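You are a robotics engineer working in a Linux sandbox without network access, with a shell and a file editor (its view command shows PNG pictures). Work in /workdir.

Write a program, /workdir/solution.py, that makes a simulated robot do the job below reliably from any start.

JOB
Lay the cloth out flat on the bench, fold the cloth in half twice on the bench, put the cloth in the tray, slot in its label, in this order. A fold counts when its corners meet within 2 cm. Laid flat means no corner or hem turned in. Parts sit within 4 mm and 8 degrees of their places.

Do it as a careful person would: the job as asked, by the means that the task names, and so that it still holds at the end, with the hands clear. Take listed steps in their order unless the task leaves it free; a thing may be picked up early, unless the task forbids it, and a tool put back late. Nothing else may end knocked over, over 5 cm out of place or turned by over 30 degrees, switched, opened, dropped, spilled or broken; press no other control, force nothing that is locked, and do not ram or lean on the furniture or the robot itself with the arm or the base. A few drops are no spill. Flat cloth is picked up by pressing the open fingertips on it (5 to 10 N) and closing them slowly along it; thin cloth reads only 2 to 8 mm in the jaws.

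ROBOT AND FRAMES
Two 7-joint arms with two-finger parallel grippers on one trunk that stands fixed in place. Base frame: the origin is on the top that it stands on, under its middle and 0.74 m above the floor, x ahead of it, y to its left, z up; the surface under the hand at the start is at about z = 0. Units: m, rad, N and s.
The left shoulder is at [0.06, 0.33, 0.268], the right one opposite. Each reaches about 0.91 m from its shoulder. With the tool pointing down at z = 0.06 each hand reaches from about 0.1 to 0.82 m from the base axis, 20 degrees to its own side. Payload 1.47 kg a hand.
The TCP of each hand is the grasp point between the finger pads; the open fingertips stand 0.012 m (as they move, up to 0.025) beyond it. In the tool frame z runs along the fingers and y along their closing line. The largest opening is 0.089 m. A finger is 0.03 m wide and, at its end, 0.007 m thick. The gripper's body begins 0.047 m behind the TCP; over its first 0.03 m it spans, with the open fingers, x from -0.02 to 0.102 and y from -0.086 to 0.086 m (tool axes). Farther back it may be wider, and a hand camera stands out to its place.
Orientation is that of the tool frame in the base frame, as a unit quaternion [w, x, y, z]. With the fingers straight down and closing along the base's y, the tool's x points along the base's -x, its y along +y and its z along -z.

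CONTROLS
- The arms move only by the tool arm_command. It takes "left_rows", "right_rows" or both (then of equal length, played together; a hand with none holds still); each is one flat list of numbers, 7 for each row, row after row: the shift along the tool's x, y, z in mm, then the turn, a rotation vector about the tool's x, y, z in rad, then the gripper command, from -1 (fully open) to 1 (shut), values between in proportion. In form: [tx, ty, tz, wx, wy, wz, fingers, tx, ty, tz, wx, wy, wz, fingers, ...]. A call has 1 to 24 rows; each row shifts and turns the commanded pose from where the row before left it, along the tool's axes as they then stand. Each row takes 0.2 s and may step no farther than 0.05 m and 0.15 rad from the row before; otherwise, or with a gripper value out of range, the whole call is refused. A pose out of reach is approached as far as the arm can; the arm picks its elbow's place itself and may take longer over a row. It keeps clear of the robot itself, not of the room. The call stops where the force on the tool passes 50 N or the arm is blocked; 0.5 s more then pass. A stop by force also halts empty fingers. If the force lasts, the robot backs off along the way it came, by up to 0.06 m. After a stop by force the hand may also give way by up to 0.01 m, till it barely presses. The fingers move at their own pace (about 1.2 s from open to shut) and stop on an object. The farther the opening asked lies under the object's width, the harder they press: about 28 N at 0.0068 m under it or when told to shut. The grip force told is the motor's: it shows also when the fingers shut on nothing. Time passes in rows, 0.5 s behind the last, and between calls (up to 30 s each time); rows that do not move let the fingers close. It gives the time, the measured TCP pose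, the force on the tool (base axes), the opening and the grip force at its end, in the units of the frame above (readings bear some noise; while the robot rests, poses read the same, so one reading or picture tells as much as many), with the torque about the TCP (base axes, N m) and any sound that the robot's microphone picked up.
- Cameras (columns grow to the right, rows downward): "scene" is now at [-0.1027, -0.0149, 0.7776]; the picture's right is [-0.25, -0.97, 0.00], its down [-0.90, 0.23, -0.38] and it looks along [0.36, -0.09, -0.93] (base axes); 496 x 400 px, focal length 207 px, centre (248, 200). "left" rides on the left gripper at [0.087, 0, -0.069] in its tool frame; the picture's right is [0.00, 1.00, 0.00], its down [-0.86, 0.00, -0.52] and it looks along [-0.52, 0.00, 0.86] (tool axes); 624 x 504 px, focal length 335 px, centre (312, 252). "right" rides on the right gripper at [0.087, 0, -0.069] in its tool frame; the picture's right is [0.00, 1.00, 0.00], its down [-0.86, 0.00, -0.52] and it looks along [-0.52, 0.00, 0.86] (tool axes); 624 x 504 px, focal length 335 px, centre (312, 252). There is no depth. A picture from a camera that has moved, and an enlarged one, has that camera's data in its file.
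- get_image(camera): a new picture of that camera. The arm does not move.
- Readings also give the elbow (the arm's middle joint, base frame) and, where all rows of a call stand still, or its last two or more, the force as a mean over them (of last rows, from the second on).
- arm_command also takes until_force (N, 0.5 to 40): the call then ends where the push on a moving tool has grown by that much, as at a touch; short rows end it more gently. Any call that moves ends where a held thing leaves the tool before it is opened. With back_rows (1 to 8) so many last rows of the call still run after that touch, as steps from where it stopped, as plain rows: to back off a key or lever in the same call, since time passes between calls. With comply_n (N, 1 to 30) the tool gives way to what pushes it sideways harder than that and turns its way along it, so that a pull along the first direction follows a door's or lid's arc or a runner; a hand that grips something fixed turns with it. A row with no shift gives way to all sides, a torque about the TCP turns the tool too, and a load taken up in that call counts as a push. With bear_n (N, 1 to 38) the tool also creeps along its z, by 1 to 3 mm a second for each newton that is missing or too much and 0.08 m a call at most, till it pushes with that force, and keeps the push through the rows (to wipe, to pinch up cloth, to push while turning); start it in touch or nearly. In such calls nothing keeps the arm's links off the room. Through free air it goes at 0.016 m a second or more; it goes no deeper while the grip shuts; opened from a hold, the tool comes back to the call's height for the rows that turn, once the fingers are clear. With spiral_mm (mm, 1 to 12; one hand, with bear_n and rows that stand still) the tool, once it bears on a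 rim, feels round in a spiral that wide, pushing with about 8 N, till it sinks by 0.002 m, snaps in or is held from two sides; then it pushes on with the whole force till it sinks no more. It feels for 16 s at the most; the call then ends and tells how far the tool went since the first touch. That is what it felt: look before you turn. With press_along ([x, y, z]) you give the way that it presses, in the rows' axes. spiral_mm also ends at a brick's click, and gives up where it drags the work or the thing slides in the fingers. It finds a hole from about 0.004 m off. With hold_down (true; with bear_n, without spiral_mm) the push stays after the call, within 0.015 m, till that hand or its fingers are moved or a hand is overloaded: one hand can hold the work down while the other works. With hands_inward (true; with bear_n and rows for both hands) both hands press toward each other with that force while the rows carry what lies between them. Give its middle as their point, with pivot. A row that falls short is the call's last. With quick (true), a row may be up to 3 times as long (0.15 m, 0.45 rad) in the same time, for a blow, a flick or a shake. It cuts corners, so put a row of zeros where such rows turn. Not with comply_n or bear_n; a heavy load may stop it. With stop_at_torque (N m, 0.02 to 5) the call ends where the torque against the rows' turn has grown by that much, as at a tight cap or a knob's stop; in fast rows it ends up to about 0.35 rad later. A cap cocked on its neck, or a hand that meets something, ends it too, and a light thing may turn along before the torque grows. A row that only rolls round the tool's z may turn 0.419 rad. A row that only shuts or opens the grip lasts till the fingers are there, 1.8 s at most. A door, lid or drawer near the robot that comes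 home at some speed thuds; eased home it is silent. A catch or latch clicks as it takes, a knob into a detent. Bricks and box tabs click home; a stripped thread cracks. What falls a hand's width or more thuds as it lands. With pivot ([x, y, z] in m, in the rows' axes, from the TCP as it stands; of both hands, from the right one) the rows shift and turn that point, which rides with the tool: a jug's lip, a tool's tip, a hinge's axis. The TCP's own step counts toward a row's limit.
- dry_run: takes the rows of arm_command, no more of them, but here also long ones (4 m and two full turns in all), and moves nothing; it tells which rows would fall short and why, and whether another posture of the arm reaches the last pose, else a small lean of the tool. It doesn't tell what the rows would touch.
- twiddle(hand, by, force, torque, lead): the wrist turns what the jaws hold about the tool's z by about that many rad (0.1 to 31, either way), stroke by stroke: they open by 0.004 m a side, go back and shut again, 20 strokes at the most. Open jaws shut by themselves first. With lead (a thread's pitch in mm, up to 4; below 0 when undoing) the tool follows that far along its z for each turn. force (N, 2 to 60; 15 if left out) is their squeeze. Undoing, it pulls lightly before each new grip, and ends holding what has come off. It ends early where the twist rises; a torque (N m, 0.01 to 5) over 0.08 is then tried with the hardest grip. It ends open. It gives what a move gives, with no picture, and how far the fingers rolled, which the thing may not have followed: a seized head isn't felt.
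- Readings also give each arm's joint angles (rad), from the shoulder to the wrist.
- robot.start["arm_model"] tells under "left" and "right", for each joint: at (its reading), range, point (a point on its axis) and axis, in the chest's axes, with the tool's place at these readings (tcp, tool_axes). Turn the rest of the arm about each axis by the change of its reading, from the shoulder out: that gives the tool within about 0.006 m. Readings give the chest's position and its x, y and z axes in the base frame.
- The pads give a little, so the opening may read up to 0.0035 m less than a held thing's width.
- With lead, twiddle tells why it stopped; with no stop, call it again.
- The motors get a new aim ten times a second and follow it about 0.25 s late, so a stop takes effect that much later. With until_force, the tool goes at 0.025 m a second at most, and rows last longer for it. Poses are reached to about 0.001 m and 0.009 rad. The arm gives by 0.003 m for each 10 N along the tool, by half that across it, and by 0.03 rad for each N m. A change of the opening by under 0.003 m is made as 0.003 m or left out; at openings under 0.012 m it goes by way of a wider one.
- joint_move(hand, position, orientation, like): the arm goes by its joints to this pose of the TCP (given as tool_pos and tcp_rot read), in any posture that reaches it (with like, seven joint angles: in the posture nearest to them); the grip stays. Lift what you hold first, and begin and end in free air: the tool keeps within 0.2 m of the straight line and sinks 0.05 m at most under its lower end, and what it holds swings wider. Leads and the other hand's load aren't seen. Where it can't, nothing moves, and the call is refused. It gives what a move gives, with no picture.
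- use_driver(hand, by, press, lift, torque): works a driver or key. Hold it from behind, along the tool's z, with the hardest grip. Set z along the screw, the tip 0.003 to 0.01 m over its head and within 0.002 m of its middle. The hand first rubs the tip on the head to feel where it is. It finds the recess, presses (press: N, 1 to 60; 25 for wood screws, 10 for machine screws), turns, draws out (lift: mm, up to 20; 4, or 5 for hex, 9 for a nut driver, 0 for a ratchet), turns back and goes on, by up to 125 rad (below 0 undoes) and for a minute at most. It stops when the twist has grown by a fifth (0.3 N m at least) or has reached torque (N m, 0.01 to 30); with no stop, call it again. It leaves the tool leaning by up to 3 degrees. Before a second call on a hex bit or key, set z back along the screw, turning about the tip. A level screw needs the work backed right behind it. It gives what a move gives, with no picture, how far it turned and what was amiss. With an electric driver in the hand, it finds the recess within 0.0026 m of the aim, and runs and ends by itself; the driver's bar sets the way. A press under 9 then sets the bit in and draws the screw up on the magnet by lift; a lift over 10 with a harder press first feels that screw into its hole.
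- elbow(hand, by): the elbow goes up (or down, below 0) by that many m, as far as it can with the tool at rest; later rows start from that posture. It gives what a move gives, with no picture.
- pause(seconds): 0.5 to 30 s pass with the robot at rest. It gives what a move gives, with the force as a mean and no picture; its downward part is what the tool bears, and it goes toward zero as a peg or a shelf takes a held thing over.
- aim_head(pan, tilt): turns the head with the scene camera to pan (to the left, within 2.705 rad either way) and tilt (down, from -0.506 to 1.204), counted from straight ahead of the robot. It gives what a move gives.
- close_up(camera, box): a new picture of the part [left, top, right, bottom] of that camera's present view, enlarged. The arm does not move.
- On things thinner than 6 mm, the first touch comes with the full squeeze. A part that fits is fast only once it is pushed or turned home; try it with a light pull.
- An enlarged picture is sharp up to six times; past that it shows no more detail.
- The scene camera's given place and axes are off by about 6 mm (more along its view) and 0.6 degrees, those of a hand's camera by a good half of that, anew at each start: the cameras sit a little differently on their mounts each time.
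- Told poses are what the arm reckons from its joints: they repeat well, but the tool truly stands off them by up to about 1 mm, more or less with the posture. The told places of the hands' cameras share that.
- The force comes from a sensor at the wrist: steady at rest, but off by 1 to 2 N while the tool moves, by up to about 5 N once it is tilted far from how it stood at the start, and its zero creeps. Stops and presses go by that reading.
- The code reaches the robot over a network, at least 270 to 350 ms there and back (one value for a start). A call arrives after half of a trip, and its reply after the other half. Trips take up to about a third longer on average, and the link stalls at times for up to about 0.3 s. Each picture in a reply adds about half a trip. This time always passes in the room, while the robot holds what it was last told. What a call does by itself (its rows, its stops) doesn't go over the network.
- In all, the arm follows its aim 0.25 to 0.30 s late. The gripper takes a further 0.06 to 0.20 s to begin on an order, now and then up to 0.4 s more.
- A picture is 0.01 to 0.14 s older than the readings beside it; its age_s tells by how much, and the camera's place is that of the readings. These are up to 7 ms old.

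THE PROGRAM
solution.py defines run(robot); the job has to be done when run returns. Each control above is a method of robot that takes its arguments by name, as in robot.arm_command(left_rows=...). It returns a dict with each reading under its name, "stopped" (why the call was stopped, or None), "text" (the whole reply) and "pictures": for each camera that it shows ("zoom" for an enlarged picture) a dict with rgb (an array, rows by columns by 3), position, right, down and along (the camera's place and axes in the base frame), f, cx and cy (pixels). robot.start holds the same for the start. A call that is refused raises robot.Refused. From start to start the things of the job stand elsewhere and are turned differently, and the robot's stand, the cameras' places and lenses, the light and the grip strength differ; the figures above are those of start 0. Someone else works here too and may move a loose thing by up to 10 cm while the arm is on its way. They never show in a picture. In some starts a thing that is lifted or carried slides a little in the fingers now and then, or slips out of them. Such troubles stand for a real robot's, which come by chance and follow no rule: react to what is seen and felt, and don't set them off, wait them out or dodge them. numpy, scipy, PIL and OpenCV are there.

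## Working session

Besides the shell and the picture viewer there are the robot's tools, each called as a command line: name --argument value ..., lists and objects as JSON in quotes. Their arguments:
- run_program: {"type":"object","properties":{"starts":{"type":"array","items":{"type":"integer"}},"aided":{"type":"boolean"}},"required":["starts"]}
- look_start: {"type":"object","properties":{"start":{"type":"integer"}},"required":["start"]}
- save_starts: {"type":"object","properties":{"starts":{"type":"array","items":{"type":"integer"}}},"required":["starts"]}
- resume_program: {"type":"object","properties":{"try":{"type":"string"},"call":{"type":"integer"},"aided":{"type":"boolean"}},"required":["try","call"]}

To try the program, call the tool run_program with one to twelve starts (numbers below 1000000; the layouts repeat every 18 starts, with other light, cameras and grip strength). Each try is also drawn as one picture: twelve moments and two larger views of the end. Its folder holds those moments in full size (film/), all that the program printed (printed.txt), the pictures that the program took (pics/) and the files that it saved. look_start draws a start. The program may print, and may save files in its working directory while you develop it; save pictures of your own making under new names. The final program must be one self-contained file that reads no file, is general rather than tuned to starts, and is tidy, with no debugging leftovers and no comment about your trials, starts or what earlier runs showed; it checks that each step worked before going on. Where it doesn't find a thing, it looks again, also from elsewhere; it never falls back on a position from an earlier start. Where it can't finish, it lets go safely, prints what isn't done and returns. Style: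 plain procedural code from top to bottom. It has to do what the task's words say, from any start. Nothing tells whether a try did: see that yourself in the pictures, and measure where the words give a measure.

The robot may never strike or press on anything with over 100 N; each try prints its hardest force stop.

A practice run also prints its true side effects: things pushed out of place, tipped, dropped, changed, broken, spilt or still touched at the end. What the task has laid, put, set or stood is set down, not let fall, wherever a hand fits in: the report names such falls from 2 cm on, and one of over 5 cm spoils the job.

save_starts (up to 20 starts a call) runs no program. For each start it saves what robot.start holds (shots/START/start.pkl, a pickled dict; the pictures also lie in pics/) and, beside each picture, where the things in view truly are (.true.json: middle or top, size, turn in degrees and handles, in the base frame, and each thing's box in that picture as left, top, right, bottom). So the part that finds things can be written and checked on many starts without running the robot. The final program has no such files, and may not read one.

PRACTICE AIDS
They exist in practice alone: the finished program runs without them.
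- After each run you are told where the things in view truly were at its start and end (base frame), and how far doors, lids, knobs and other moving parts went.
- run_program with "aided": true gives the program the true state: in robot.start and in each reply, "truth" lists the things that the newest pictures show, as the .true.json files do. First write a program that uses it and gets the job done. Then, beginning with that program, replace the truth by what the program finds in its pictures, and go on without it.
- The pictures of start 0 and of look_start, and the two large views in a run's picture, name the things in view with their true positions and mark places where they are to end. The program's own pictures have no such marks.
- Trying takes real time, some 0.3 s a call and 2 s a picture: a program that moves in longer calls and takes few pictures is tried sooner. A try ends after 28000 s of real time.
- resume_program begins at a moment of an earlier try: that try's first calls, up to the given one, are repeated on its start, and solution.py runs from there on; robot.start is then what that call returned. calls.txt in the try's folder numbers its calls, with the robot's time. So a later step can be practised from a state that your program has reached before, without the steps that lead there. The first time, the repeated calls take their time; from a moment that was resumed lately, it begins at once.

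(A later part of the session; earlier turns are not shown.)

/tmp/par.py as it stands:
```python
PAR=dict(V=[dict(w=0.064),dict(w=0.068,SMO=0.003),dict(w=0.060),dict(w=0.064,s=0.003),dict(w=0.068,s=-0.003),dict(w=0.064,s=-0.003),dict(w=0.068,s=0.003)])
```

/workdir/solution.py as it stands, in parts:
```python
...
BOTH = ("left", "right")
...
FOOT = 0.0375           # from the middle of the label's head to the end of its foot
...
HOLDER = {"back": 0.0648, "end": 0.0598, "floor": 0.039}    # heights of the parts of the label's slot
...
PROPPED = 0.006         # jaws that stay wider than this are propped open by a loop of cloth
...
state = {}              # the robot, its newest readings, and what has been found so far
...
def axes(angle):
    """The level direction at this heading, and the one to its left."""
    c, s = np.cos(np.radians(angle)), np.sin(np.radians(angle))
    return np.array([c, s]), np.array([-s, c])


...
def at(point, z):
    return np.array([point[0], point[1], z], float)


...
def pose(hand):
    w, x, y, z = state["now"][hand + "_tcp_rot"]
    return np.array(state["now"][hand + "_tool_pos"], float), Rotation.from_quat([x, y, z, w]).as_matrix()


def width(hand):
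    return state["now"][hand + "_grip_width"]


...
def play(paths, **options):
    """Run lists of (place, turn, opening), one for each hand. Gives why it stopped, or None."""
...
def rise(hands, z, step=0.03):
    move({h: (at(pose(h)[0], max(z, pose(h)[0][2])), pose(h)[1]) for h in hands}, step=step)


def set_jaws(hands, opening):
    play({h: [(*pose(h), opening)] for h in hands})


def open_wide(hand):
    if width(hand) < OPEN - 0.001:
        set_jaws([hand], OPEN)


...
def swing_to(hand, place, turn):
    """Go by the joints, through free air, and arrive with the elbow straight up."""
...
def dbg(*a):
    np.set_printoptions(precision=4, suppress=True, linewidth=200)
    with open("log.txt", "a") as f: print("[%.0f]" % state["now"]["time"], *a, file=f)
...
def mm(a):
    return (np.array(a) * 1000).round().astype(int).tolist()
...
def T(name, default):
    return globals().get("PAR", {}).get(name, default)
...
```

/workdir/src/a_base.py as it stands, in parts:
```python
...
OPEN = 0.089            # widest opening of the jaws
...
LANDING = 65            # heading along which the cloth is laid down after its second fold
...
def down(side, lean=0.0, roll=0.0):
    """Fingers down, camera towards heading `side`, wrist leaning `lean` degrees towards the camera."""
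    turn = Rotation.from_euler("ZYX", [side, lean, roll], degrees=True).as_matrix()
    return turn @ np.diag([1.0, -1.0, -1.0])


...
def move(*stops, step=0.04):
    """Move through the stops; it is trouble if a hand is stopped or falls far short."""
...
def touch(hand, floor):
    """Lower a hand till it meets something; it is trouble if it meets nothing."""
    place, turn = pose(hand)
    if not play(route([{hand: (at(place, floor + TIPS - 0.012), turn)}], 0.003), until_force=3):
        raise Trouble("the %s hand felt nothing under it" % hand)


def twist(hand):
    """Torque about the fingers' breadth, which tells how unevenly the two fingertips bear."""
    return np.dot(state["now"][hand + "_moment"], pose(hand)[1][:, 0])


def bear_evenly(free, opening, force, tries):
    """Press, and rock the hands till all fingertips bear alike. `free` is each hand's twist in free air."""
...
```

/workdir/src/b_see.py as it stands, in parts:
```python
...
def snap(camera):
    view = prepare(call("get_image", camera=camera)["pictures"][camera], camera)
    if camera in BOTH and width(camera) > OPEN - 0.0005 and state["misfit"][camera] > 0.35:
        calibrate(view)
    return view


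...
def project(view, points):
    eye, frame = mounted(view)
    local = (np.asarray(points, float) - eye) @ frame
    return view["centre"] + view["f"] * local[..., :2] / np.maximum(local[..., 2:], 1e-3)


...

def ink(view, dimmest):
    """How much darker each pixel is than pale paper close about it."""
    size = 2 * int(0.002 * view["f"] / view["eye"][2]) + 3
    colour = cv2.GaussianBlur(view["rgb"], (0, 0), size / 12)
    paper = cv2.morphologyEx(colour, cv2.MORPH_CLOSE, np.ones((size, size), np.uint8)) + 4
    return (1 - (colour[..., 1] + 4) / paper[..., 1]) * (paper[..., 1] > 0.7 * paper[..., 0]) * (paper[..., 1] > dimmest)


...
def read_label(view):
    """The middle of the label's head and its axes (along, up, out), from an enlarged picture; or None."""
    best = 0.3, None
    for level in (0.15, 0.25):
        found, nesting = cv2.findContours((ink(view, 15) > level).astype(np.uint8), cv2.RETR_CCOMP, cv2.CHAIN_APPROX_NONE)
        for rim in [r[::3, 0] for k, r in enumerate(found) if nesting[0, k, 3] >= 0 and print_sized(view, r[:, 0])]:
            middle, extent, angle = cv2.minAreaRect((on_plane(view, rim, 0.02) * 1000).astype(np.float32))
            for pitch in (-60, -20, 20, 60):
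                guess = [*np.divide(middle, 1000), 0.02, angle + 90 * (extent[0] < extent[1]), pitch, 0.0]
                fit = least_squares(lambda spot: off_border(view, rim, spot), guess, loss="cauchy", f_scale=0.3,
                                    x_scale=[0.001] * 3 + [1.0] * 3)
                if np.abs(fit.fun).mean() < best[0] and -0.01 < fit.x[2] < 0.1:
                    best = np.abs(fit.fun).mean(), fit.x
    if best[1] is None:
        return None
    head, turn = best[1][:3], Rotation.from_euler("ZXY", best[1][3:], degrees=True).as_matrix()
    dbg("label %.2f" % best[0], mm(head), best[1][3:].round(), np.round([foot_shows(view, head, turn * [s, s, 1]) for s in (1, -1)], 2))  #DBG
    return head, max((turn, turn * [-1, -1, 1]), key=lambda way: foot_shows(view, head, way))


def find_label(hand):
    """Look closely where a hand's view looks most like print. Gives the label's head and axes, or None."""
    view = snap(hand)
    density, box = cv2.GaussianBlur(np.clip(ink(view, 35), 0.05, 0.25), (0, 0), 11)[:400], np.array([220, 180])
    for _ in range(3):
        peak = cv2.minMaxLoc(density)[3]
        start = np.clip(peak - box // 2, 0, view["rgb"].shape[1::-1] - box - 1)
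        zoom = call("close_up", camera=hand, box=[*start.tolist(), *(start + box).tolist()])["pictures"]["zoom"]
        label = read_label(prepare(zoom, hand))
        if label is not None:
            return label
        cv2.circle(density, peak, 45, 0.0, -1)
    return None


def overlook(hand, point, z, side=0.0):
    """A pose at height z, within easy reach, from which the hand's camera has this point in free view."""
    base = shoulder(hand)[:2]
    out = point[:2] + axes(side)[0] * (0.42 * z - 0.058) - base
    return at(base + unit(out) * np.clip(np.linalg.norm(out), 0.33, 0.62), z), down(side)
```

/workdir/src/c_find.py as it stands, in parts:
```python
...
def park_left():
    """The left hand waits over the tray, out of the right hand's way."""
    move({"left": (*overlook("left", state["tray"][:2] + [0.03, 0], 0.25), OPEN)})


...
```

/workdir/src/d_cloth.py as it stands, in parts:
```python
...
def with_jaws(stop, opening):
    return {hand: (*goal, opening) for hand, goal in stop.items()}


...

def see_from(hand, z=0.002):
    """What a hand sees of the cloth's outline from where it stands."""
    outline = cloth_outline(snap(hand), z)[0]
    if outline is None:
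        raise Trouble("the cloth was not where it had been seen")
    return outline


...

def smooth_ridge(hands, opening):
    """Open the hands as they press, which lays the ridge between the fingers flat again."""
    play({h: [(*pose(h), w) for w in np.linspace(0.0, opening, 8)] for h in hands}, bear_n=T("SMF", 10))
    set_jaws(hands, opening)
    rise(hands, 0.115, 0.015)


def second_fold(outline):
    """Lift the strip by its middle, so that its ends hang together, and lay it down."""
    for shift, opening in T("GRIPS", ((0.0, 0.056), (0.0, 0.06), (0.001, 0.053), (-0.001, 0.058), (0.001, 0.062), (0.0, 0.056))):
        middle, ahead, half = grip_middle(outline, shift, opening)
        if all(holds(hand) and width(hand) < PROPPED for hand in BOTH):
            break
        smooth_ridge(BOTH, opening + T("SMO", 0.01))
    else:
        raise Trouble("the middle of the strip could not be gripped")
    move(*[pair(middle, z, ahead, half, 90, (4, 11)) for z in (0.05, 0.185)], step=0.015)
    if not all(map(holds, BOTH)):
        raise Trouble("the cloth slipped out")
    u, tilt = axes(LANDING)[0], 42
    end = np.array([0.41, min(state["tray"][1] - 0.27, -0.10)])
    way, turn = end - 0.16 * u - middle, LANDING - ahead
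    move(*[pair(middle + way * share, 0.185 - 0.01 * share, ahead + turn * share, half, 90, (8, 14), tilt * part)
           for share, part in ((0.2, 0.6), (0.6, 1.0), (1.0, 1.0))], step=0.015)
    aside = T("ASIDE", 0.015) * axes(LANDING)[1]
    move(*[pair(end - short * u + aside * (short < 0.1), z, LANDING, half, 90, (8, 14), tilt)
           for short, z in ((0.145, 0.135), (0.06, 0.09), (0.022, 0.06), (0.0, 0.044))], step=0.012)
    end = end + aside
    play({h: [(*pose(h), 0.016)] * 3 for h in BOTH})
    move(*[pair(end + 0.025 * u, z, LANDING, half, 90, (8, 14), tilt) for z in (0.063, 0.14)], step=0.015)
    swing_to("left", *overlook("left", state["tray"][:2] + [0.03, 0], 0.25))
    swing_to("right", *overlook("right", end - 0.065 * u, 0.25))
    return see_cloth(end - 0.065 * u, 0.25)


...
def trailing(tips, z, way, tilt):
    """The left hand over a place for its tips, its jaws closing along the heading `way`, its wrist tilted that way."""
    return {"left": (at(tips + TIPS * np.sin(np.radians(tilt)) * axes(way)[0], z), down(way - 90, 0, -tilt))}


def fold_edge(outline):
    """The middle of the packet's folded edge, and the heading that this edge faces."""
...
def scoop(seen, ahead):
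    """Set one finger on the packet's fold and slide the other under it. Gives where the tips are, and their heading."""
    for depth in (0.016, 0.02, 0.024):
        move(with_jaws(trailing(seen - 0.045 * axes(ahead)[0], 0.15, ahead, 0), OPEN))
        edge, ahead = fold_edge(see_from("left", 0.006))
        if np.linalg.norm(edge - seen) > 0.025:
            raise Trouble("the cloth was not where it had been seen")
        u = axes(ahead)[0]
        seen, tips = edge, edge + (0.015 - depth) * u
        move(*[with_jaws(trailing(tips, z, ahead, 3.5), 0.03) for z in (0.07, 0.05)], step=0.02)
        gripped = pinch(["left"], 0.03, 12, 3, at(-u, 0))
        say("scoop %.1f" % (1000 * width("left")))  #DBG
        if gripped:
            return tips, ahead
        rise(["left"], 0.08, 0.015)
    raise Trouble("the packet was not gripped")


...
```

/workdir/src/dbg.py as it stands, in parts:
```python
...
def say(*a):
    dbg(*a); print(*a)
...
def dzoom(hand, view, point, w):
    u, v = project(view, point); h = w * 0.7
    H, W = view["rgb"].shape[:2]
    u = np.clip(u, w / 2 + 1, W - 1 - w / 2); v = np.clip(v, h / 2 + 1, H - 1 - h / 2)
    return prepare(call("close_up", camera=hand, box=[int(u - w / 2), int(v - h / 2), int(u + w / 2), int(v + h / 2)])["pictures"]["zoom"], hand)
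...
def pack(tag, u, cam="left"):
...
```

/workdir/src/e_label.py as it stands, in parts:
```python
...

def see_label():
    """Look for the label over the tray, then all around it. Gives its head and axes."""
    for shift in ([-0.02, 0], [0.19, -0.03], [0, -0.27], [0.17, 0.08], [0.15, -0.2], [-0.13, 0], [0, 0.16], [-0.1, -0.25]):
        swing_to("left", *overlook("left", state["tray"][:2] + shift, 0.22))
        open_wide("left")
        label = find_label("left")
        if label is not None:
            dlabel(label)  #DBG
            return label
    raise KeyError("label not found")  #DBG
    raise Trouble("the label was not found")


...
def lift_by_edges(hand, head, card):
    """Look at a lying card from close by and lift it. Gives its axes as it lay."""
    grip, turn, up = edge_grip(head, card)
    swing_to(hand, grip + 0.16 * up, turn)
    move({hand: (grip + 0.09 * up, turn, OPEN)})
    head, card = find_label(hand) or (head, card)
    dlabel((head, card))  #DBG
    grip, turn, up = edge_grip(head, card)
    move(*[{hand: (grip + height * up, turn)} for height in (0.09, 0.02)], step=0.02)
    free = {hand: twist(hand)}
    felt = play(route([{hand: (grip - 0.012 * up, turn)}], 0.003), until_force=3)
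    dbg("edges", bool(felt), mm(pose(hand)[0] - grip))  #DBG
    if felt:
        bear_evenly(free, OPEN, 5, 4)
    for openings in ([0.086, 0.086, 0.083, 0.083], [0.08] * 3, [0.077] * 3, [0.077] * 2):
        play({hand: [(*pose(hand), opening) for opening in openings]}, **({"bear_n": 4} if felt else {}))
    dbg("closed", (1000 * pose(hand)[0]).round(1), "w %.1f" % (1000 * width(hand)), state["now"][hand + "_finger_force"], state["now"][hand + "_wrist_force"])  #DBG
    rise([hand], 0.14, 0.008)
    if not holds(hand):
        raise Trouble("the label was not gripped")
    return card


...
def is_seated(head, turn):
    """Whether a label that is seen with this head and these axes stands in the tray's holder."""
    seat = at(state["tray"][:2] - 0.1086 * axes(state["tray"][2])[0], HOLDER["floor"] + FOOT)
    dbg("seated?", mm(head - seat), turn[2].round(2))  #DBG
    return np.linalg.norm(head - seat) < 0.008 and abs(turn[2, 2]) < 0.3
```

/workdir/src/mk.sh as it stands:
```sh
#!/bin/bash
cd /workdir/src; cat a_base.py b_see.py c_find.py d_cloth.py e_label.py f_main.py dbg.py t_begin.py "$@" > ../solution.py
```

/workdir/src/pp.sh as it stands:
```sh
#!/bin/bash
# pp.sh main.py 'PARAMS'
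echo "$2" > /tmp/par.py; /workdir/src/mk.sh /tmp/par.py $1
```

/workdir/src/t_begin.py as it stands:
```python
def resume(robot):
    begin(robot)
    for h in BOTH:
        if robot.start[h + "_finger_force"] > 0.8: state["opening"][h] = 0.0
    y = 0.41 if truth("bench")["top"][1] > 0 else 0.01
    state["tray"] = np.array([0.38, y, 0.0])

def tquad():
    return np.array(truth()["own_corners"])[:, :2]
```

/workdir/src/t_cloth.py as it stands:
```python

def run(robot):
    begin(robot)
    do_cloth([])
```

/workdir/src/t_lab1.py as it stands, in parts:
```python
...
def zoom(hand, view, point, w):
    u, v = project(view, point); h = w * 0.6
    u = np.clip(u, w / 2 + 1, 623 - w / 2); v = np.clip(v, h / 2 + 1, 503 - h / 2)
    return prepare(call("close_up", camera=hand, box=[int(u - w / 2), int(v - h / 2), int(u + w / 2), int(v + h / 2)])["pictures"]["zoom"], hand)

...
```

```bash
cd /workdir/src; python3 - <<'E'
import re
p='b_see.py'; s=open(p).read()
s=s.replace('''def ink(view, dimmest):
    """How much darker each pixel is than pale paper close about it."""''','''def ink(view, dimmest, brownest):
    """How much darker each pixel is than the paper close about it; zero on what is too dim or too brown for paper."""''')
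s=s.replace('''    return (1 - (colour[..., 1] + 4) / paper[..., 1]) * (paper[..., 1] > 0.7 * paper[..., 0]) * (paper[..., 1] > dimmest)
''','''    red, green, blue = paper.transpose(2, 0, 1)
    return (1 - (colour[..., 1] + 4) / green) * (green > 0.7 * red) * (green > dimmest) * (blue > brownest * red)
''')
s=s.replace("ink(view, 15)","ink(view, 15, 0.0)")
s=s.replace('''def find_label(hand):
    """Look closely where a hand's view looks most like print. Gives the label's head and axes, or None."""
    view = snap(hand)
    density, box = cv2.GaussianBlur(np.clip(ink(view, 35), 0.05, 0.25), (0, 0), 11)[:400], np.array([220, 180])
    for _ in range(3):
''','''def find_label(hand, expected=None):
    """Look closely where the label is expected, then where the view looks like print. Gives its head and axes, or None."""
    view = snap(hand)
    density, box = cv2.GaussianBlur(np.clip(ink(view, 35, 0.5), 0.05, 0.25), (0, 0), 11)[:400], np.array([220, 180])
    if expected is not None:
        cv2.circle(density, project(view, expected).astype(int).tolist(), 1, 1.0, -1)
    for _ in range(3):
''')
open(p,'w').write(s)
p='e_label.py'; s=open(p).read()
s=s.replace('''def see_label():
    """Look for the label over the tray, then all around it. Gives its head and axes."""
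    for shift in ([-0.02, 0], [0.19, -0.03], [0, -0.27], [0.17, 0.08], [0.15, -0.2], [-0.13, 0], [0, 0.16], [-0.1, -0.25]):
        swing_to("left", *overlook("left", state["tray"][:2] + shift, 0.22))
        open_wide("left")
        label = find_label("left")
''','''def seat():
    """Where the label's head is once it stands in the tray's holder."""
    return at(state["tray"][:2] - 0.1086 * axes(state["tray"][2])[0], HOLDER["floor"] + FOOT)


def see_label():
    """Look for the label in the holder and over the tray, then all around it. Gives its head and axes."""
    for shift in ([-0.02, 0], [0.19, -0.03], [0, -0.27], [0.17, 0.08], [0.15, -0.2], [-0.13, 0], [0, 0.16], [-0.1, -0.25]):
        swing_to("left", *overlook("left", state["tray"][:2] + shift, 0.22))
        open_wide("left")
        label = find_label("left", seat() if shift == [-0.02, 0] else None)
''')
s=s.replace("find_label(hand) or (head, card)","find_label(hand, head) or (head, card)")
s=s.replace('''    seat = at(state["tray"][:2] - 0.1086 * axes(state["tray"][2])[0], HOLDER["floor"] + FOOT)
    dbg("seated?", mm(head - seat), turn[2].round(2))  #DBG
    return np.linalg.norm(head - seat) < 0.008''','''    dbg("seated?", mm(head - seat()), turn[2].round(2))  #DBG
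    return np.linalg.norm(head - seat()) < 0.008''')
open(p,'w').write(s)

p='d_cloth.py'; s=open(p).read()
s=s.replace('''def smooth_ridge(hands, opening):
    """Open the hands as they press, which lays the ridge between the fingers flat again."""
    play({h: [(*pose(h), w) for w in np.linspace(0.0, opening, 8)] for h in hands}, bear_n=T("SMF", 10))
    set_jaws(hands, opening)
    rise(hands, 0.115, 0.015)


''','')
s=s.replace('''def see_from(hand, z=0.002):''','''def unpinch(hands, opening, back=(0.0, 0.0, 0.0)):
    """Open the hands as they press, which lays what they hold flat again; the finger on the side `back` stays put."""
    play({h: [(pose(h)[0] - np.multiply(back, max(w - 0.008, 0.0)) / 2, pose(h)[1], w) for w in np.linspace(0.0, opening, 8)]
          for h in hands}, bear_n=10)
    set_jaws(hands, opening)
    rise(hands, 0.115, 0.015)


def see_from(hand, z=0.002):''')
s=s.replace('smooth_ridge(BOTH, opening + T("SMO", 0.01))','unpinch(BOTH, opening + 0.01)')
s=s.replace('((0.0, 0.056), (0.0, 0.06), (0.001, 0.053), (-0.001, 0.058), (0.001, 0.062), (0.0, 0.056))','((0.0, 0.067), (0.0, 0.069), (0.001, 0.06), (-0.001, 0.067), (0.001, 0.062), (0.0, 0.056))')
s=s.replace('''    for depth in (0.016, 0.02, 0.024):
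''','''    for depth, widest in ((0.016, PROPPED), (0.018, PROPPED), (0.021, 2 * PROPPED), (0.024, 2 * PROPPED)):
''')
s=s.replace('''        if gripped:
            return tips, ahead
        rise(["left"], 0.08, 0.015)
''','''        if gripped and width("left") < widest:
            return tips, ahead
        unpinch(["left"], 0.034, at(-u, 0))
''')
open(p,'w').write(s)
E
./pp.sh t_cloth.py 'PAR=dict()'; python3 -c "import ast;ast.parse(open('/workdir/solution.py').read())"
```

```text
(no output)
```

run_program --starts '[74,76,77,78,93]' --aided true

```text
start 74: the program ran to its end; ended at 203 s after 83 calls; force stops 0; side effects: none; picture: runs/195_start74/film.png
truly, at the start (base frame, m): cloth middle [0.197, -0.636, 0.006], its own corners [[0.326, -0.749, 0.003], [0.343, -0.542, 0.005], [0.053, -0.545, 0.001], [0.055, -0.684, 0.001]], 59% lying open; bench top [0.225, -0.22, 0.0], turned 90.0 degrees; tray top [0.38, 0.01, 0.014], turned 90.0 degrees; label card middle [0.55, -0.03, 0.035], turned 90.0 degrees; fabric project board middle [0.42, 0.01, 0.012], turned 90.0 degrees; tray middle [0.38, 0.01, 0.037], turned 90.0 degrees
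truly, at the end (base frame, m): cloth middle [0.379, 0.01, 0.018], its own corners [[0.306, -0.062, 0.015], [0.319, -0.051, 0.018], [0.305, -0.067, 0.017], [0.311, -0.062, 0.015]], 26% lying open; bench top [0.225, -0.22, 0.0], turned 90.0 degrees; tray top [0.38, 0.01, 0.014], turned 90.0 degrees; label card middle [0.55, -0.03, 0.035], turned 90.0 degrees; tray middle [0.38, 0.01, 0.037], turned 90.0 degrees; fabric project board middle [0.42, 0.01, 0.012], turned 90.0 degrees
strip      top-bottom (ahead, left): right [8, -5] left [-8, -1] len [294, 290] top 14
ridge [5, 6] 0 67
packet   al [3, 0, -4, 2] lat [2, -5, 5, -3] | outer -3 inner -6 gap 2 rot -1 m 15 MAX 11 top 23
scoop 2.7
in tray  al [-1, 9, -6, -2] lat [4, -9, 5, -1] | outer 11 inner -5 gap 8 rot 4 m 19 MAX 21 top 43

start 76: the program ran to its end; ended at 195 s after 87 calls; force stops 0; side effects: none; picture: runs/195_start76/film.png
truly, at the start (base frame, m): cloth middle [0.213, -0.71, 0.006], its own corners [[0.334, -0.832, 0.003], [0.365, -0.625, 0.005], [0.075, -0.61, 0.001], [0.068, -0.747, 0.001]], 59% lying open; bench top [0.225, -0.22, 0.0], turned 90.0 degrees; tray top [0.38, 0.01, 0.014], turned 90.0 degrees; label card middle [0.55, -0.03, 0.035], turned 90.0 degrees; tray middle [0.38, 0.01, 0.037], turned 90.0 degrees; fabric project board middle [0.42, 0.01, 0.012], turned 90.0 degrees
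truly, at the end (base frame, m): cloth middle [0.384, 0.014, 0.017], its own corners [[0.311, -0.058, 0.015], [0.318, -0.056, 0.018], [0.309, -0.059, 0.016], [0.314, -0.054, 0.016]], 26% lying open; bench top [0.225, -0.22, 0.0], turned 90.0 degrees; tray top [0.38, 0.01, 0.014], turned 90.0 degrees; label card middle [0.55, -0.03, 0.035], turned 90.0 degrees; tray middle [0.38, 0.01, 0.037], turned 90.0 degrees; fabric project board middle [0.42, 0.01, 0.012], turned 90.0 degrees
strip      top-bottom (ahead, left): right [8, -6] left [-7, -3] len [291, 287] top 14
ridge [4, 5] 0 67
packet   al [0, 0, -6, 7] lat [-1, -3, 6, -2] | outer -0 inner -13 gap -0 rot -3 m 8 MAX 15 top 22
scoop 5.4
in tray  al [-1, 1, -2, 3] lat [2, -5, 4, -1] | outer 2 inner -5 gap -1 rot 1 m 12 MAX 10 top 37

start 77: the program ran to its end; ended at 237 s after 108 calls; force stops 0; side effects: none; picture: runs/195_start77/film.png
truly, at the start (base frame, m): cloth middle [0.219, -0.745, 0.006], its own corners [[0.356, -0.848, 0.003], [0.357, -0.639, 0.005], [0.068, -0.665, 0.001], [0.081, -0.803, 0.001]], 60% lying open; bench top [0.225, -0.22, 0.0], turned 90.0 degrees; tray top [0.38, 0.01, 0.014], turned 90.0 degrees; label card middle [0.55, -0.03, 0.035], turned 90.0 degrees; tray middle [0.38, 0.01, 0.037], turned 90.0 degrees; fabric project board middle [0.42, 0.01, 0.012], turned 90.0 degrees
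truly, at the end (base frame, m): cloth middle [0.378, 0.019, 0.018], its own corners [[0.301, -0.052, 0.015], [0.308, -0.034, 0.018], [0.304, -0.056, 0.018], [0.307, -0.052, 0.016]], 26% lying open; bench top [0.225, -0.22, 0.0], turned 90.0 degrees; tray top [0.38, 0.01, 0.014], turned 90.0 degrees; label card middle [0.55, -0.03, 0.035], turned 90.0 degrees; tray middle [0.38, 0.01, 0.037], turned 90.0 degrees; fabric project board middle [0.42, 0.01, 0.012], turned 90.0 degrees
strip      top-bottom (ahead, left): right [7, -6] left [-8, -2] len [295, 292] top 14
ridge [3, 4] 0 67
packet   al [1, 4, -4, 0] lat [2, -2, 3, -3] | outer 3 inner -4 gap 4 rot -2 m 10 MAX 9 top 22
scoop 6.5
scoop 8.2
scoop 8.8
in tray  al [-3, 14, -7, -4] lat [4, -3, 1, -2] | outer 18 inner -4 gap 11 rot 2 m 10 MAX 22 top 37

start 78: the program ran to its end; ended at 201 s after 87 calls; force stops 0; side effects: none; picture: runs/195_start78/film.png
truly, at the start (base frame, m): cloth middle [0.229, -0.733, 0.006], its own corners [[0.345, -0.859, 0.003], [0.385, -0.655, 0.005], [0.096, -0.626, 0.001], [0.083, -0.764, 0.001]], 60% lying open; bench top [0.225, -0.22, 0.0], turned 90.0 degrees; tray top [0.38, 0.01, 0.014], turned 90.0 degrees; label card middle [0.55, -0.03, 0.035], turned 90.0 degrees; tray middle [0.38, 0.01, 0.037], turned 90.0 degrees; fabric project board middle [0.42, 0.01, 0.012], turned 90.0 degrees
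truly, at the end (base frame, m): cloth middle [0.39, -0.001, 0.018], its own corners [[0.327, -0.079, 0.015], [0.326, -0.058, 0.018], [0.331, -0.091, 0.018], [0.335, -0.088, 0.015]], 28% lying open; bench top [0.225, -0.22, 0.0], turned 90.0 degrees; tray top [0.38, 0.01, 0.014], turned 90.0 degrees; label card middle [0.55, -0.03, 0.035], turned 90.0 degrees; tray middle [0.38, 0.01, 0.037], turned 90.0 degrees; fabric project board middle [0.42, 0.01, 0.012], turned 90.0 degrees
strip      top-bottom (ahead, left): right [4, -5] left [-9, -4] len [289, 288] top 14
ridge [3, 5] 0 67
packet   al [2, 4, -5, -2] lat [2, -4, 3, -1] | outer 2 inner -3 gap 6 rot 1 m 10 MAX 11 top 22
scoop 2.8
in tray  al [0, 21, -12, -9] lat [3, 4, -1, -5] | outer 21 inner -3 gap 21 rot -3 m 3 MAX 33 top 38

start 93: the program ran to its end; ended at 185 s after 87 calls; force stops 0; side effects: none; picture: runs/195_start93/film.png
truly, at the start (base frame, m): cloth middle [0.294, -0.287, 0.006], its own corners [[0.414, -0.409, 0.003], [0.447, -0.204, 0.005], [0.156, -0.186, 0.001], [0.148, -0.324, 0.001]], 60% lying open; bench top [0.225, 0.18, 0.0], turned 90.0 degrees; tray top [0.38, 0.41, 0.014], turned 90.0 degrees; label card middle [0.55, 0.37, 0.035], turned 90.0 degrees; fabric project board middle [0.42, 0.41, 0.012], turned 90.0 degrees; tray middle [0.38, 0.41, 0.037], turned 90.0 degrees
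truly, at the end (base frame, m): cloth middle [0.381, 0.408, 0.018], its own corners [[0.311, 0.344, 0.015], [0.307, 0.347, 0.018], [0.306, 0.327, 0.016], [0.328, 0.331, 0.015]], 29% lying open; bench top [0.225, 0.18, 0.0], turned 90.0 degrees; tray top [0.38, 0.41, 0.014], turned 90.0 degrees; label card middle [0.55, 0.37, 0.035], turned 90.0 degrees; tray middle [0.38, 0.41, 0.037], turned 90.0 degrees; fabric project board middle [0.42, 0.41, 0.012], turned 90.0 degrees
strip      top-bottom (ahead, left): right [5, -4] left [-7, -3] len [291, 290] top 13
ridge [3, 3] 0 67
packet   al [6, 1, -6, -1] lat [1, 2, 11, -14] | outer -6 inner -5 gap 7 rot -12 m 24 MAX 25 top 24
scoop 1.9
in tray  al [7, 10, -10, -6] lat [2, 6, 7, -15] | outer 3 inner -4 gap 17 rot -13 m 18 MAX 27 top 33
```

```bash
cd /workdir; for d in runs/195_*; do echo $d; grep -E "packet|scoop|uneven|ridge" $d/log.txt | tail -9 | cut -c1-120; ls $d/pics/*.png | tail -7 | tr '\n' ' '; echo; done; grep -H -E "scoop|in tray|ridge" runs/18[5-9]*/printed.txt runs/19[0-3]*/printed.txt | cut -c1-170
```

```text
runs/195_start74
[48] uneven [1.38 0.25]
[126] uneven [ 0.1  -0.01]
[140] ridge [5, 6] 0 67
[165] packet   al [3, 0, -4, 2] lat [2, -5, 5, -3] | outer -3 inner -6 gap 2 rot -1 m 15 MAX 11 top 23
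[170] packet [154, 146, 148, 156] 0.0207
[174] packet [154, 146, 146, 157] 0.0210
[182] uneven [0.8]
[184] uneven [0.27]
[186] scoop 2.7
runs/195_start74/pics/066_left.png runs/195_start74/pics/067_right.png runs/195_start74/pics/085_right.png runs/195_start74/pics/090_left.png runs/195_start74/pics/092_left.png runs/195_start74/pics/105_left.png runs/195_start74/pics/107_left.png 
runs/195_start76
[123] uneven [ 0.09 -0.31]
[129] ridge [4, 5] 0 67
[155] packet   al [0, 0, -6, 7] lat [-1, -3, 6, -2] | outer -0 inner -13 gap -0 rot -3 m 8 MAX 15 top 22
[161] packet [156, 147, 151, 157] 0.0213
[165] packet [154, 146, 146, 157] 0.0211
[173] uneven [0.46]
[174] uneven [0.53]
[176] uneven [0.35]
[178] scoop 5.4
runs/195_start76/pics/066_left.png runs/195_start76/pics/067_right.png runs/195_start76/pics/089_right.png runs/195_start76/pics/093_left.png runs/195_start76/pics/096_left.png runs/195_start76/pics/111_left.png runs/195_start76/pics/112_left.png 
runs/195_start77
[197] uneven [1.27]
[198] uneven [0.35]
[200] uneven [0.66]
[202] scoop 8.2
[209] packet [150, 146, 147, 153] 0.0204
[216] uneven [0.99]
[217] uneven [0.66]
[218] uneven [0.26]
[221] scoop 8.8
runs/195_start77/pics/087_right.png runs/195_start77/pics/092_left.png runs/195_start77/pics/094_left.png runs/195_start77/pics/107_left.png runs/195_start77/pics/120_left.png runs/195_start77/pics/134_left.png runs/195_start77/pics/135_left.png 
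runs/195_start78
[129] uneven [ 0.05 -0.39]
[135] ridge [3, 5] 0 67
[160] packet   al [2, 4, -5, -2] lat [2, -4, 3, -1] | outer 2 inner -3 gap 6 rot 1 m 10 MAX 11 top 22
[166] packet [153, 147, 147, 153] 0.0204
[170] packet [151, 147, 146, 153] 0.0205
[179] uneven [1.18]
[180] uneven [0.45]
[182] uneven [0.43]
[184] scoop 2.8
runs/195_start78/pics/066_left.png runs/195_start78/pics/067_right.png runs/195_start78/pics/088_right.png runs/195_start78/pics/093_left.png runs/195_start78/pics/095_left.png runs/195_start78/pics/110_left.png runs/195_start78/pics/111_left.png 
runs/195_start93
[111] uneven [ 0.2  -0.26]
[116] ridge [3, 3] 0 67
[143] packet   al [6, 1, -6, -1] lat [1, 2, 11, -14] | outer -6 inner -5 gap 7 rot -12 m 24 MAX 25 top 24
[148] packet [149, 149, 146, 157] 0.0219
[152] packet [148, 146, 145, 158] 0.0214
[159] uneven [1.33]
[161] uneven [0.5]
[162] uneven [0.17]
[164] scoop 1.9
runs/195_start93/pics/067_left.png runs/195_start93/pics/068_right.png runs/195_start93/pics/088_right.png runs/195_start93/pics/092_left.png runs/195_start93/pics/095_left.png runs/195_start93/pics/111_left.png runs/195_start93/pics/112_left.png 
runs/185_start101/printed.txt:ridge [[10, 4], [9, 4], [10, 4]]
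runs/186_start46/printed.txt:ridge [[8, 4], [4, 4]]
runs/187_start43/printed.txt:ridge [[4, 3]]
runs/187_start43/printed.txt:scoop 2.8
runs/187_start43/printed.txt:in tray  al [4, 2, -10, 3] lat [2, -5, 4, -2] | outer -2 inner -13 gap 6 rot 1 m 12 MAX 14 top 36
runs/187_start44/printed.txt:ridge [[10, 3], [10, 3], [3, 3]]
runs/187_start44/printed.txt:scoop 2.2
runs/187_start44/printed.txt:in tray  al [8, -4, -6, 1] lat [8, -13, 1, 3] | outer -12 inner -7 gap 5 rot 12 m 19 MAX 24 top 43
runs/187_start47/printed.txt:ridge [[9, 4], [8, 4], [3, 4]]
runs/187_start47/printed.txt:scoop 3.6
runs/187_start47/printed.txt:in tray  al [8, 5, -9, -3] lat [8, -10, 1, 1] | outer -3 inner -6 gap 12 rot 9 m 18 MAX 18 top 43
runs/187_start48/printed.txt:ridge [[4, 3]]
runs/187_start48/printed.txt:scoop 2.0
runs/187_start48/printed.txt:in tray  al [2, 6, -7, -2] lat [3, -2, 3, -3] | outer 4 inner -5 gap 8 rot -0 m 11 MAX 14 top 37
runs/187_start49/printed.txt:ridge [[8, 4], [8, 4], [8, 4]]
runs/187_start49/printed.txt:ridge [[8, 6], [8, 3], [8, 3]]
runs/187_start49/printed.txt:ridge [[3, 3]]
runs/187_start49/printed.txt:scoop 4.4
runs/187_start49/printed.txt:in tray  al [6, -6, 0, 1] lat [4, -14, 8, 1] | outer -11 inner -1 gap -0 rot 5 m 25 MAX 23 top 36
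runs/188_start45/printed.txt:ridge [4, 4] 0 56
runs/188_start50/printed.txt:ridge [4, 4] 0 56
runs/188_start50/printed.txt:scoop 3.6
runs/188_start50/printed.txt:in tray  al [4, -1, -5, 1] lat [5, -7, 1, 1] | outer -5 inner -6 gap 3 rot 6 m 12 MAX 13 top 42
runs/189_start65/printed.txt:ridge [9, 4] 0 56
runs/189_start65/printed.txt:ridge [4, 3] 0 60
runs/189_start65/printed.txt:scoop 3.6
runs/189_start65/printed.txt:in tray  al [8, -3, -5, -1] lat [7, -11, 2, 1] | outer -12 inner -4 gap 5 rot 8 m 18 MAX 21 top 37
runs/189_start66/printed.txt:ridge [5, 3] 0 56
runs/189_start66/printed.txt:scoop 7.1
runs/189_start66/printed.txt:in tray  al [4, 7, -7, -3] lat [0, 0, 4, -4] | outer 3 inner -5 gap 10 rot -4 m 8 MAX 14 top 36
runs/189_start67/printed.txt:ridge [4, 3] 0 56
runs/189_start67/printed.txt:scoop 4.1
runs/189_start67/printed.txt:in tray  al [0, 1, -1, 0] lat [0, -3, 7, -4] | outer 1 inner -1 gap 1 rot -4 m 14 MAX 11 top 36
runs/189_start68/printed.txt:ridge [4, 3] 0 56
runs/189_start68/printed.txt:scoop 2.4
runs/189_start68/printed.txt:in tray  al [0, 1, -4, 2] lat [3, -6, 6, -2] | outer 1 inner -6 gap 2 rot 0 m 18 MAX 14 top 38
runs/193_start65/printed.txt:ridge [4, 3] 0 56
runs/193_start65/printed.txt:scoop 8.0
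runs/193_start65/printed.txt:in tray  al [-5, 16, -8, -4] lat [5, -1, -2, -2] | outer 21 inner -4 gap 11 rot 3 m 6 MAX 24 top 43
runs/193_start70/printed.txt:ridge [4, 3] 0 56
runs/193_start70/printed.txt:scoop 4.0
runs/193_start70/printed.txt:in tray  al [2, -1, -3, 2] lat [4, -9, 6, -1] | outer -3 inner -5 gap 1 rot 3 m 20 MAX 15 top 38
runs/193_start71/printed.txt:ridge [4, 8] 0 56
runs/193_start71/printed.txt:ridge [3, 4] 0 60
runs/193_start71/printed.txt:scoop 2.4
runs/193_start71/printed.txt:in tray  al [3, 4, -6, -1] lat [4, -4, 4, -3] | outer 2 inner -6 gap 7 rot 0 m 15 MAX 14 top 37
runs/193_start72/printed.txt:ridge [5, 6] 0 56
runs/193_start72/printed.txt:ridge [4, 7] 0 60
runs/193_start72/printed.txt:ridge [9, 3] 1 53
runs/193_start72/printed.txt:ridge [3, 4] -1 58
runs/193_start72/printed.txt:scoop 3.2
runs/193_start72/printed.txt:in tray  al [0, 1, -2, 0] lat [-1, -3, 10, -7] | outer 1 inner -3 gap 2 rot -7 m 18 MAX 16 top 35
runs/193_start73/printed.txt:ridge [5, 7] 0 56
runs/193_start73/printed.txt:ridge [4, 5] 0 60
runs/193_start73/printed.txt:scoop 4.0
runs/193_start73/printed.txt:in tray  al [-1, 6, -2, -3] lat [0, -10, 12, -3] | outer 6 inner 2 gap 5 rot -3 m 25 MAX 23 top 38
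```

```bash
cd /workdir; python3 - <<'E'
from PIL import Image
L=[('74','092','105'),('76','096','111'),('77','094','134'),('78','095','110'),('93','095','111')]
W=Image.new('RGB',(5*400,800))
for k,(s,a,b) in enumerate(L):
    W.paste(Image.open(f'runs/195_start{s}/pics/{a}_left.png').convert('RGB').crop((112,0,512,400)),(400*k,0))
    W.paste(Image.open(f'runs/195_start{s}/pics/{b}_left.png').convert('RGB').crop((192,60,432,300)).resize((400,400),Image.LANCZOS),(400*k,400))
W.save('/tmp/m.png')
E
cat runs/195_start78/calls.txt | tail -26 | cut -c1-150
```

```text
62 148.2 s arm_command
63 150.1 s arm_command
64 152.8 s arm_command
65 156.3 s joint_move
66 158.7 s joint_move
67 160.3 s arm_command
68 160.6 s get_image
69 163.4 s joint_move
70 165.0 s arm_command
71 166.1 s joint_move
72 166.5 s get_image
73 170.3 s arm_command
74 170.8 s get_image
75 174.2 s arm_command
76 177.2 s arm_command
77 178.8 s arm_command
78 180.3 s arm_command
79 181.8 s arm_command
80 184.1 s arm_command
81 189.8 s arm_command
82 193.7 s arm_command
83 195.3 s arm_command
84 197.8 s arm_command
85 199.7 s arm_command
86 200.1 s get_image
87 200.8 s get_image
```

View /tmp/m.png

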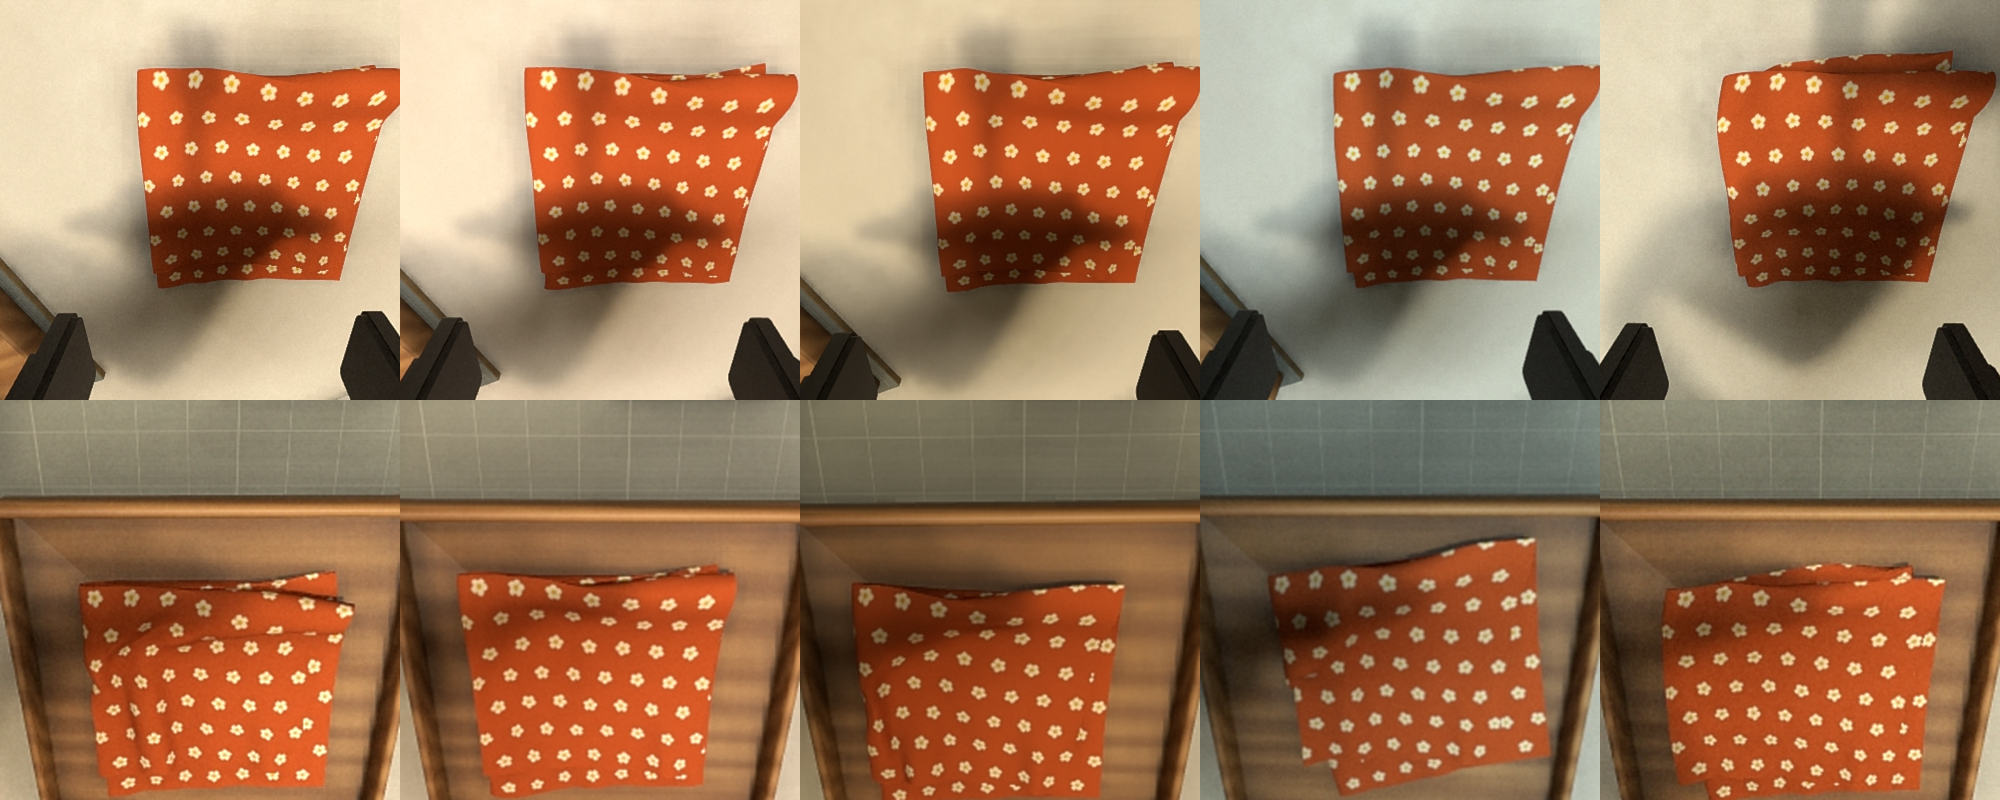

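```bash
cd /workdir/src; cat > t_s.py <<'E'
def side(tag, u):
    if T("PICS", 1):
        v = snap("right"); p = pose("left")[0]
        dzoom("right", v, p - at(0.04 * u, 0.03), 260)
        pack(tag, u, "right")
def run(robot):
    resume(robot)
    if T("PICS", 1): swing_to("right", np.array([0.25, -0.36, 0.12]), down(-120, 42))
    v = snap("left"); C = tquad().mean(0)
    seen = C + 0.145 * axes(LANDING)[0] + 0.065 * axes(LANDING)[1]
    move(with_jaws(trailing(seen - 0.045 * axes(LANDING)[0], 0.15, LANDING, 0), OPEN))
    edge, ahead = fold_edge(see_from("left", 0.006)); u = axes(ahead)[0]
    side("before", u)
    tips = edge + (0.015 - 0.016) * u
    move(*[with_jaws(trailing(tips, z, ahead, 3.5), 0.03) for z in (0.07, 0.05)], step=0.02)
    free = {"left": twist("left")}; touch("left", 0.0); bear_evenly(free, 0.03, 12, 3)
    side("pressed", u)
    steps = list(np.linspace(0.03, 0.012, 4)) + [0.0] * 3
    play({"left": [(pose("left")[0] + at(-u, 0) * (0.03 - max(w, 0.008)) / 2, pose("left")[1], w) for w in steps]}, bear_n=12)
    say("scoop %.1f" % (1000 * width("left")))
    side("closed", u)
    facing = 90
    move(trailing(tips - 0.02 * u, 0.05, ahead, 0), step=0.012); side("up", u); u = axes(90)[0]
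    for forth, z, tilt in ((-0.17, 0.135, -10), (-0.03, 0.145, -15), (-0.015, 0.12, -15), (0.04, 0.08, -5), (0.067, 0.05, 0)):
        move(trailing(state["tray"][:2] + forth * u, z, facing, tilt), step=0.012); side("%.3f" % forth, u)
    set_jaws(["left"], 0.026); side("open", u)
    rise(["left"], 0.12, 0.012)
    park_left()
    pack("in tray", u)
E
./pp.sh t_s.py 'PAR=dict()'
```

```text
(no output)
```

resume_program --try "195_start78" --call 72 --aided true

```text
start 78: the program ran to its end; ended at 218 s after 40 calls; force stops 0; side effects: none; picture: runs/196_start78/film.png
truly, at the start (base frame, m): cloth middle [0.229, -0.733, 0.006], its own corners [[0.345, -0.859, 0.003], [0.385, -0.655, 0.005], [0.096, -0.626, 0.001], [0.083, -0.764, 0.001]], 60% lying open; bench top [0.225, -0.22, 0.0], turned 90.0 degrees; tray top [0.38, 0.01, 0.014], turned 90.0 degrees; label card middle [0.55, -0.03, 0.035], turned 90.0 degrees; tray middle [0.38, 0.01, 0.037], turned 90.0 degrees; fabric project board middle [0.42, 0.01, 0.012], turned 90.0 degrees
truly, at the end (base frame, m): cloth middle [0.41, 0.004, 0.019], its own corners [[0.323, -0.045, 0.015], [0.327, -0.011, 0.018], [0.32, -0.051, 0.018], [0.325, -0.048, 0.015]], 26% lying open; bench top [0.225, -0.22, 0.0], turned 90.0 degrees; tray top [0.38, 0.01, 0.014], turned 90.0 degrees; label card middle [0.55, -0.03, 0.035], turned 90.0 degrees; tray middle [0.38, 0.01, 0.037], turned 90.0 degrees; fabric project board middle [0.42, 0.01, 0.012], turned 90.0 degrees
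before   al [2, 4, -5, -2] lat [2, -4, 3, -1] | outer 1 inner -3 gap 6 rot 1 m 10 MAX 11 top 22
pressed  al [2, 4, -5, -2] lat [2, -4, 3, -1] | outer 1 inner -3 gap 6 rot 1 m 10 MAX 11 top 22
scoop 6.4
closed   al [1, 10, -6, -4] lat [1, 0, 2, -3] | outer 9 inner -2 gap 11 rot -2 m 5 MAX 16 top 23
up       al [-1, 14, -8, -5] lat [0, 3, 1, -4] | outer 15 inner -3 gap 13 rot -4 m 2 MAX 22 top 28
-0.170   al [1, 8, -5, -5] lat [1, -6, 5, 0] | outer 7 inner 0 gap 10 rot 1 m 12 MAX 24 top 121
-0.030   al [-6, 27, -11, -9] lat [1, -6, 5, -1] | outer 33 inner -2 gap 20 rot 0 m 13 MAX 40 top 131
-0.015   al [-7, 27, -11, -9] lat [2, -7, 6, 0] | outer 34 inner -2 gap 20 rot 2 m 15 MAX 40 top 108
0.040    al [-6, 28, -11, -9] lat [1, -5, 4, -1] | outer 34 inner -2 gap 21 rot 0 m 11 MAX 40 top 67
0.067    al [-6, 28, -12, -9] lat [1, -4, 4, -1] | outer 34 inner -3 gap 21 rot -0 m 10 MAX 41 top 49
open     al [-6, 28, -12, -9] lat [1, -3, 4, -1] | outer 34 inner -3 gap 21 rot -1 m 9 MAX 41 top 46
in tray  al [-6, 28, -12, -9] lat [1, -3, 4, -1] | outer 34 inner -3 gap 21 rot -1 m 9 MAX 41 top 46
```

```bash
cd /workdir; python3 - <<'E'
from PIL import Image
import glob
L=sorted(glob.glob('runs/196_start78/pics/*zoom.png'))[-10:]
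print(L)
W=Image.new('RGB',(4*500,3*400))
for k,f in enumerate(L):
    W.paste(Image.open(f).convert('RGB').resize((500,400),Image.LANCZOS),(500*(k%4),400*(k//4)))
W.save('/tmp/m.png')
E
```

```text
['runs/196_start78/pics/101_zoom.png', 'runs/196_start78/pics/109_zoom.png', 'runs/196_start78/pics/112_zoom.png', 'runs/196_start78/pics/116_zoom.png', 'runs/196_start78/pics/119_zoom.png', 'runs/196_start78/pics/122_zoom.png', 'runs/196_start78/pics/126_zoom.png', 'runs/196_start78/pics/129_zoom.png', 'runs/196_start78/pics/132_zoom.png', 'runs/196_start78/pics/135_zoom.png']
```

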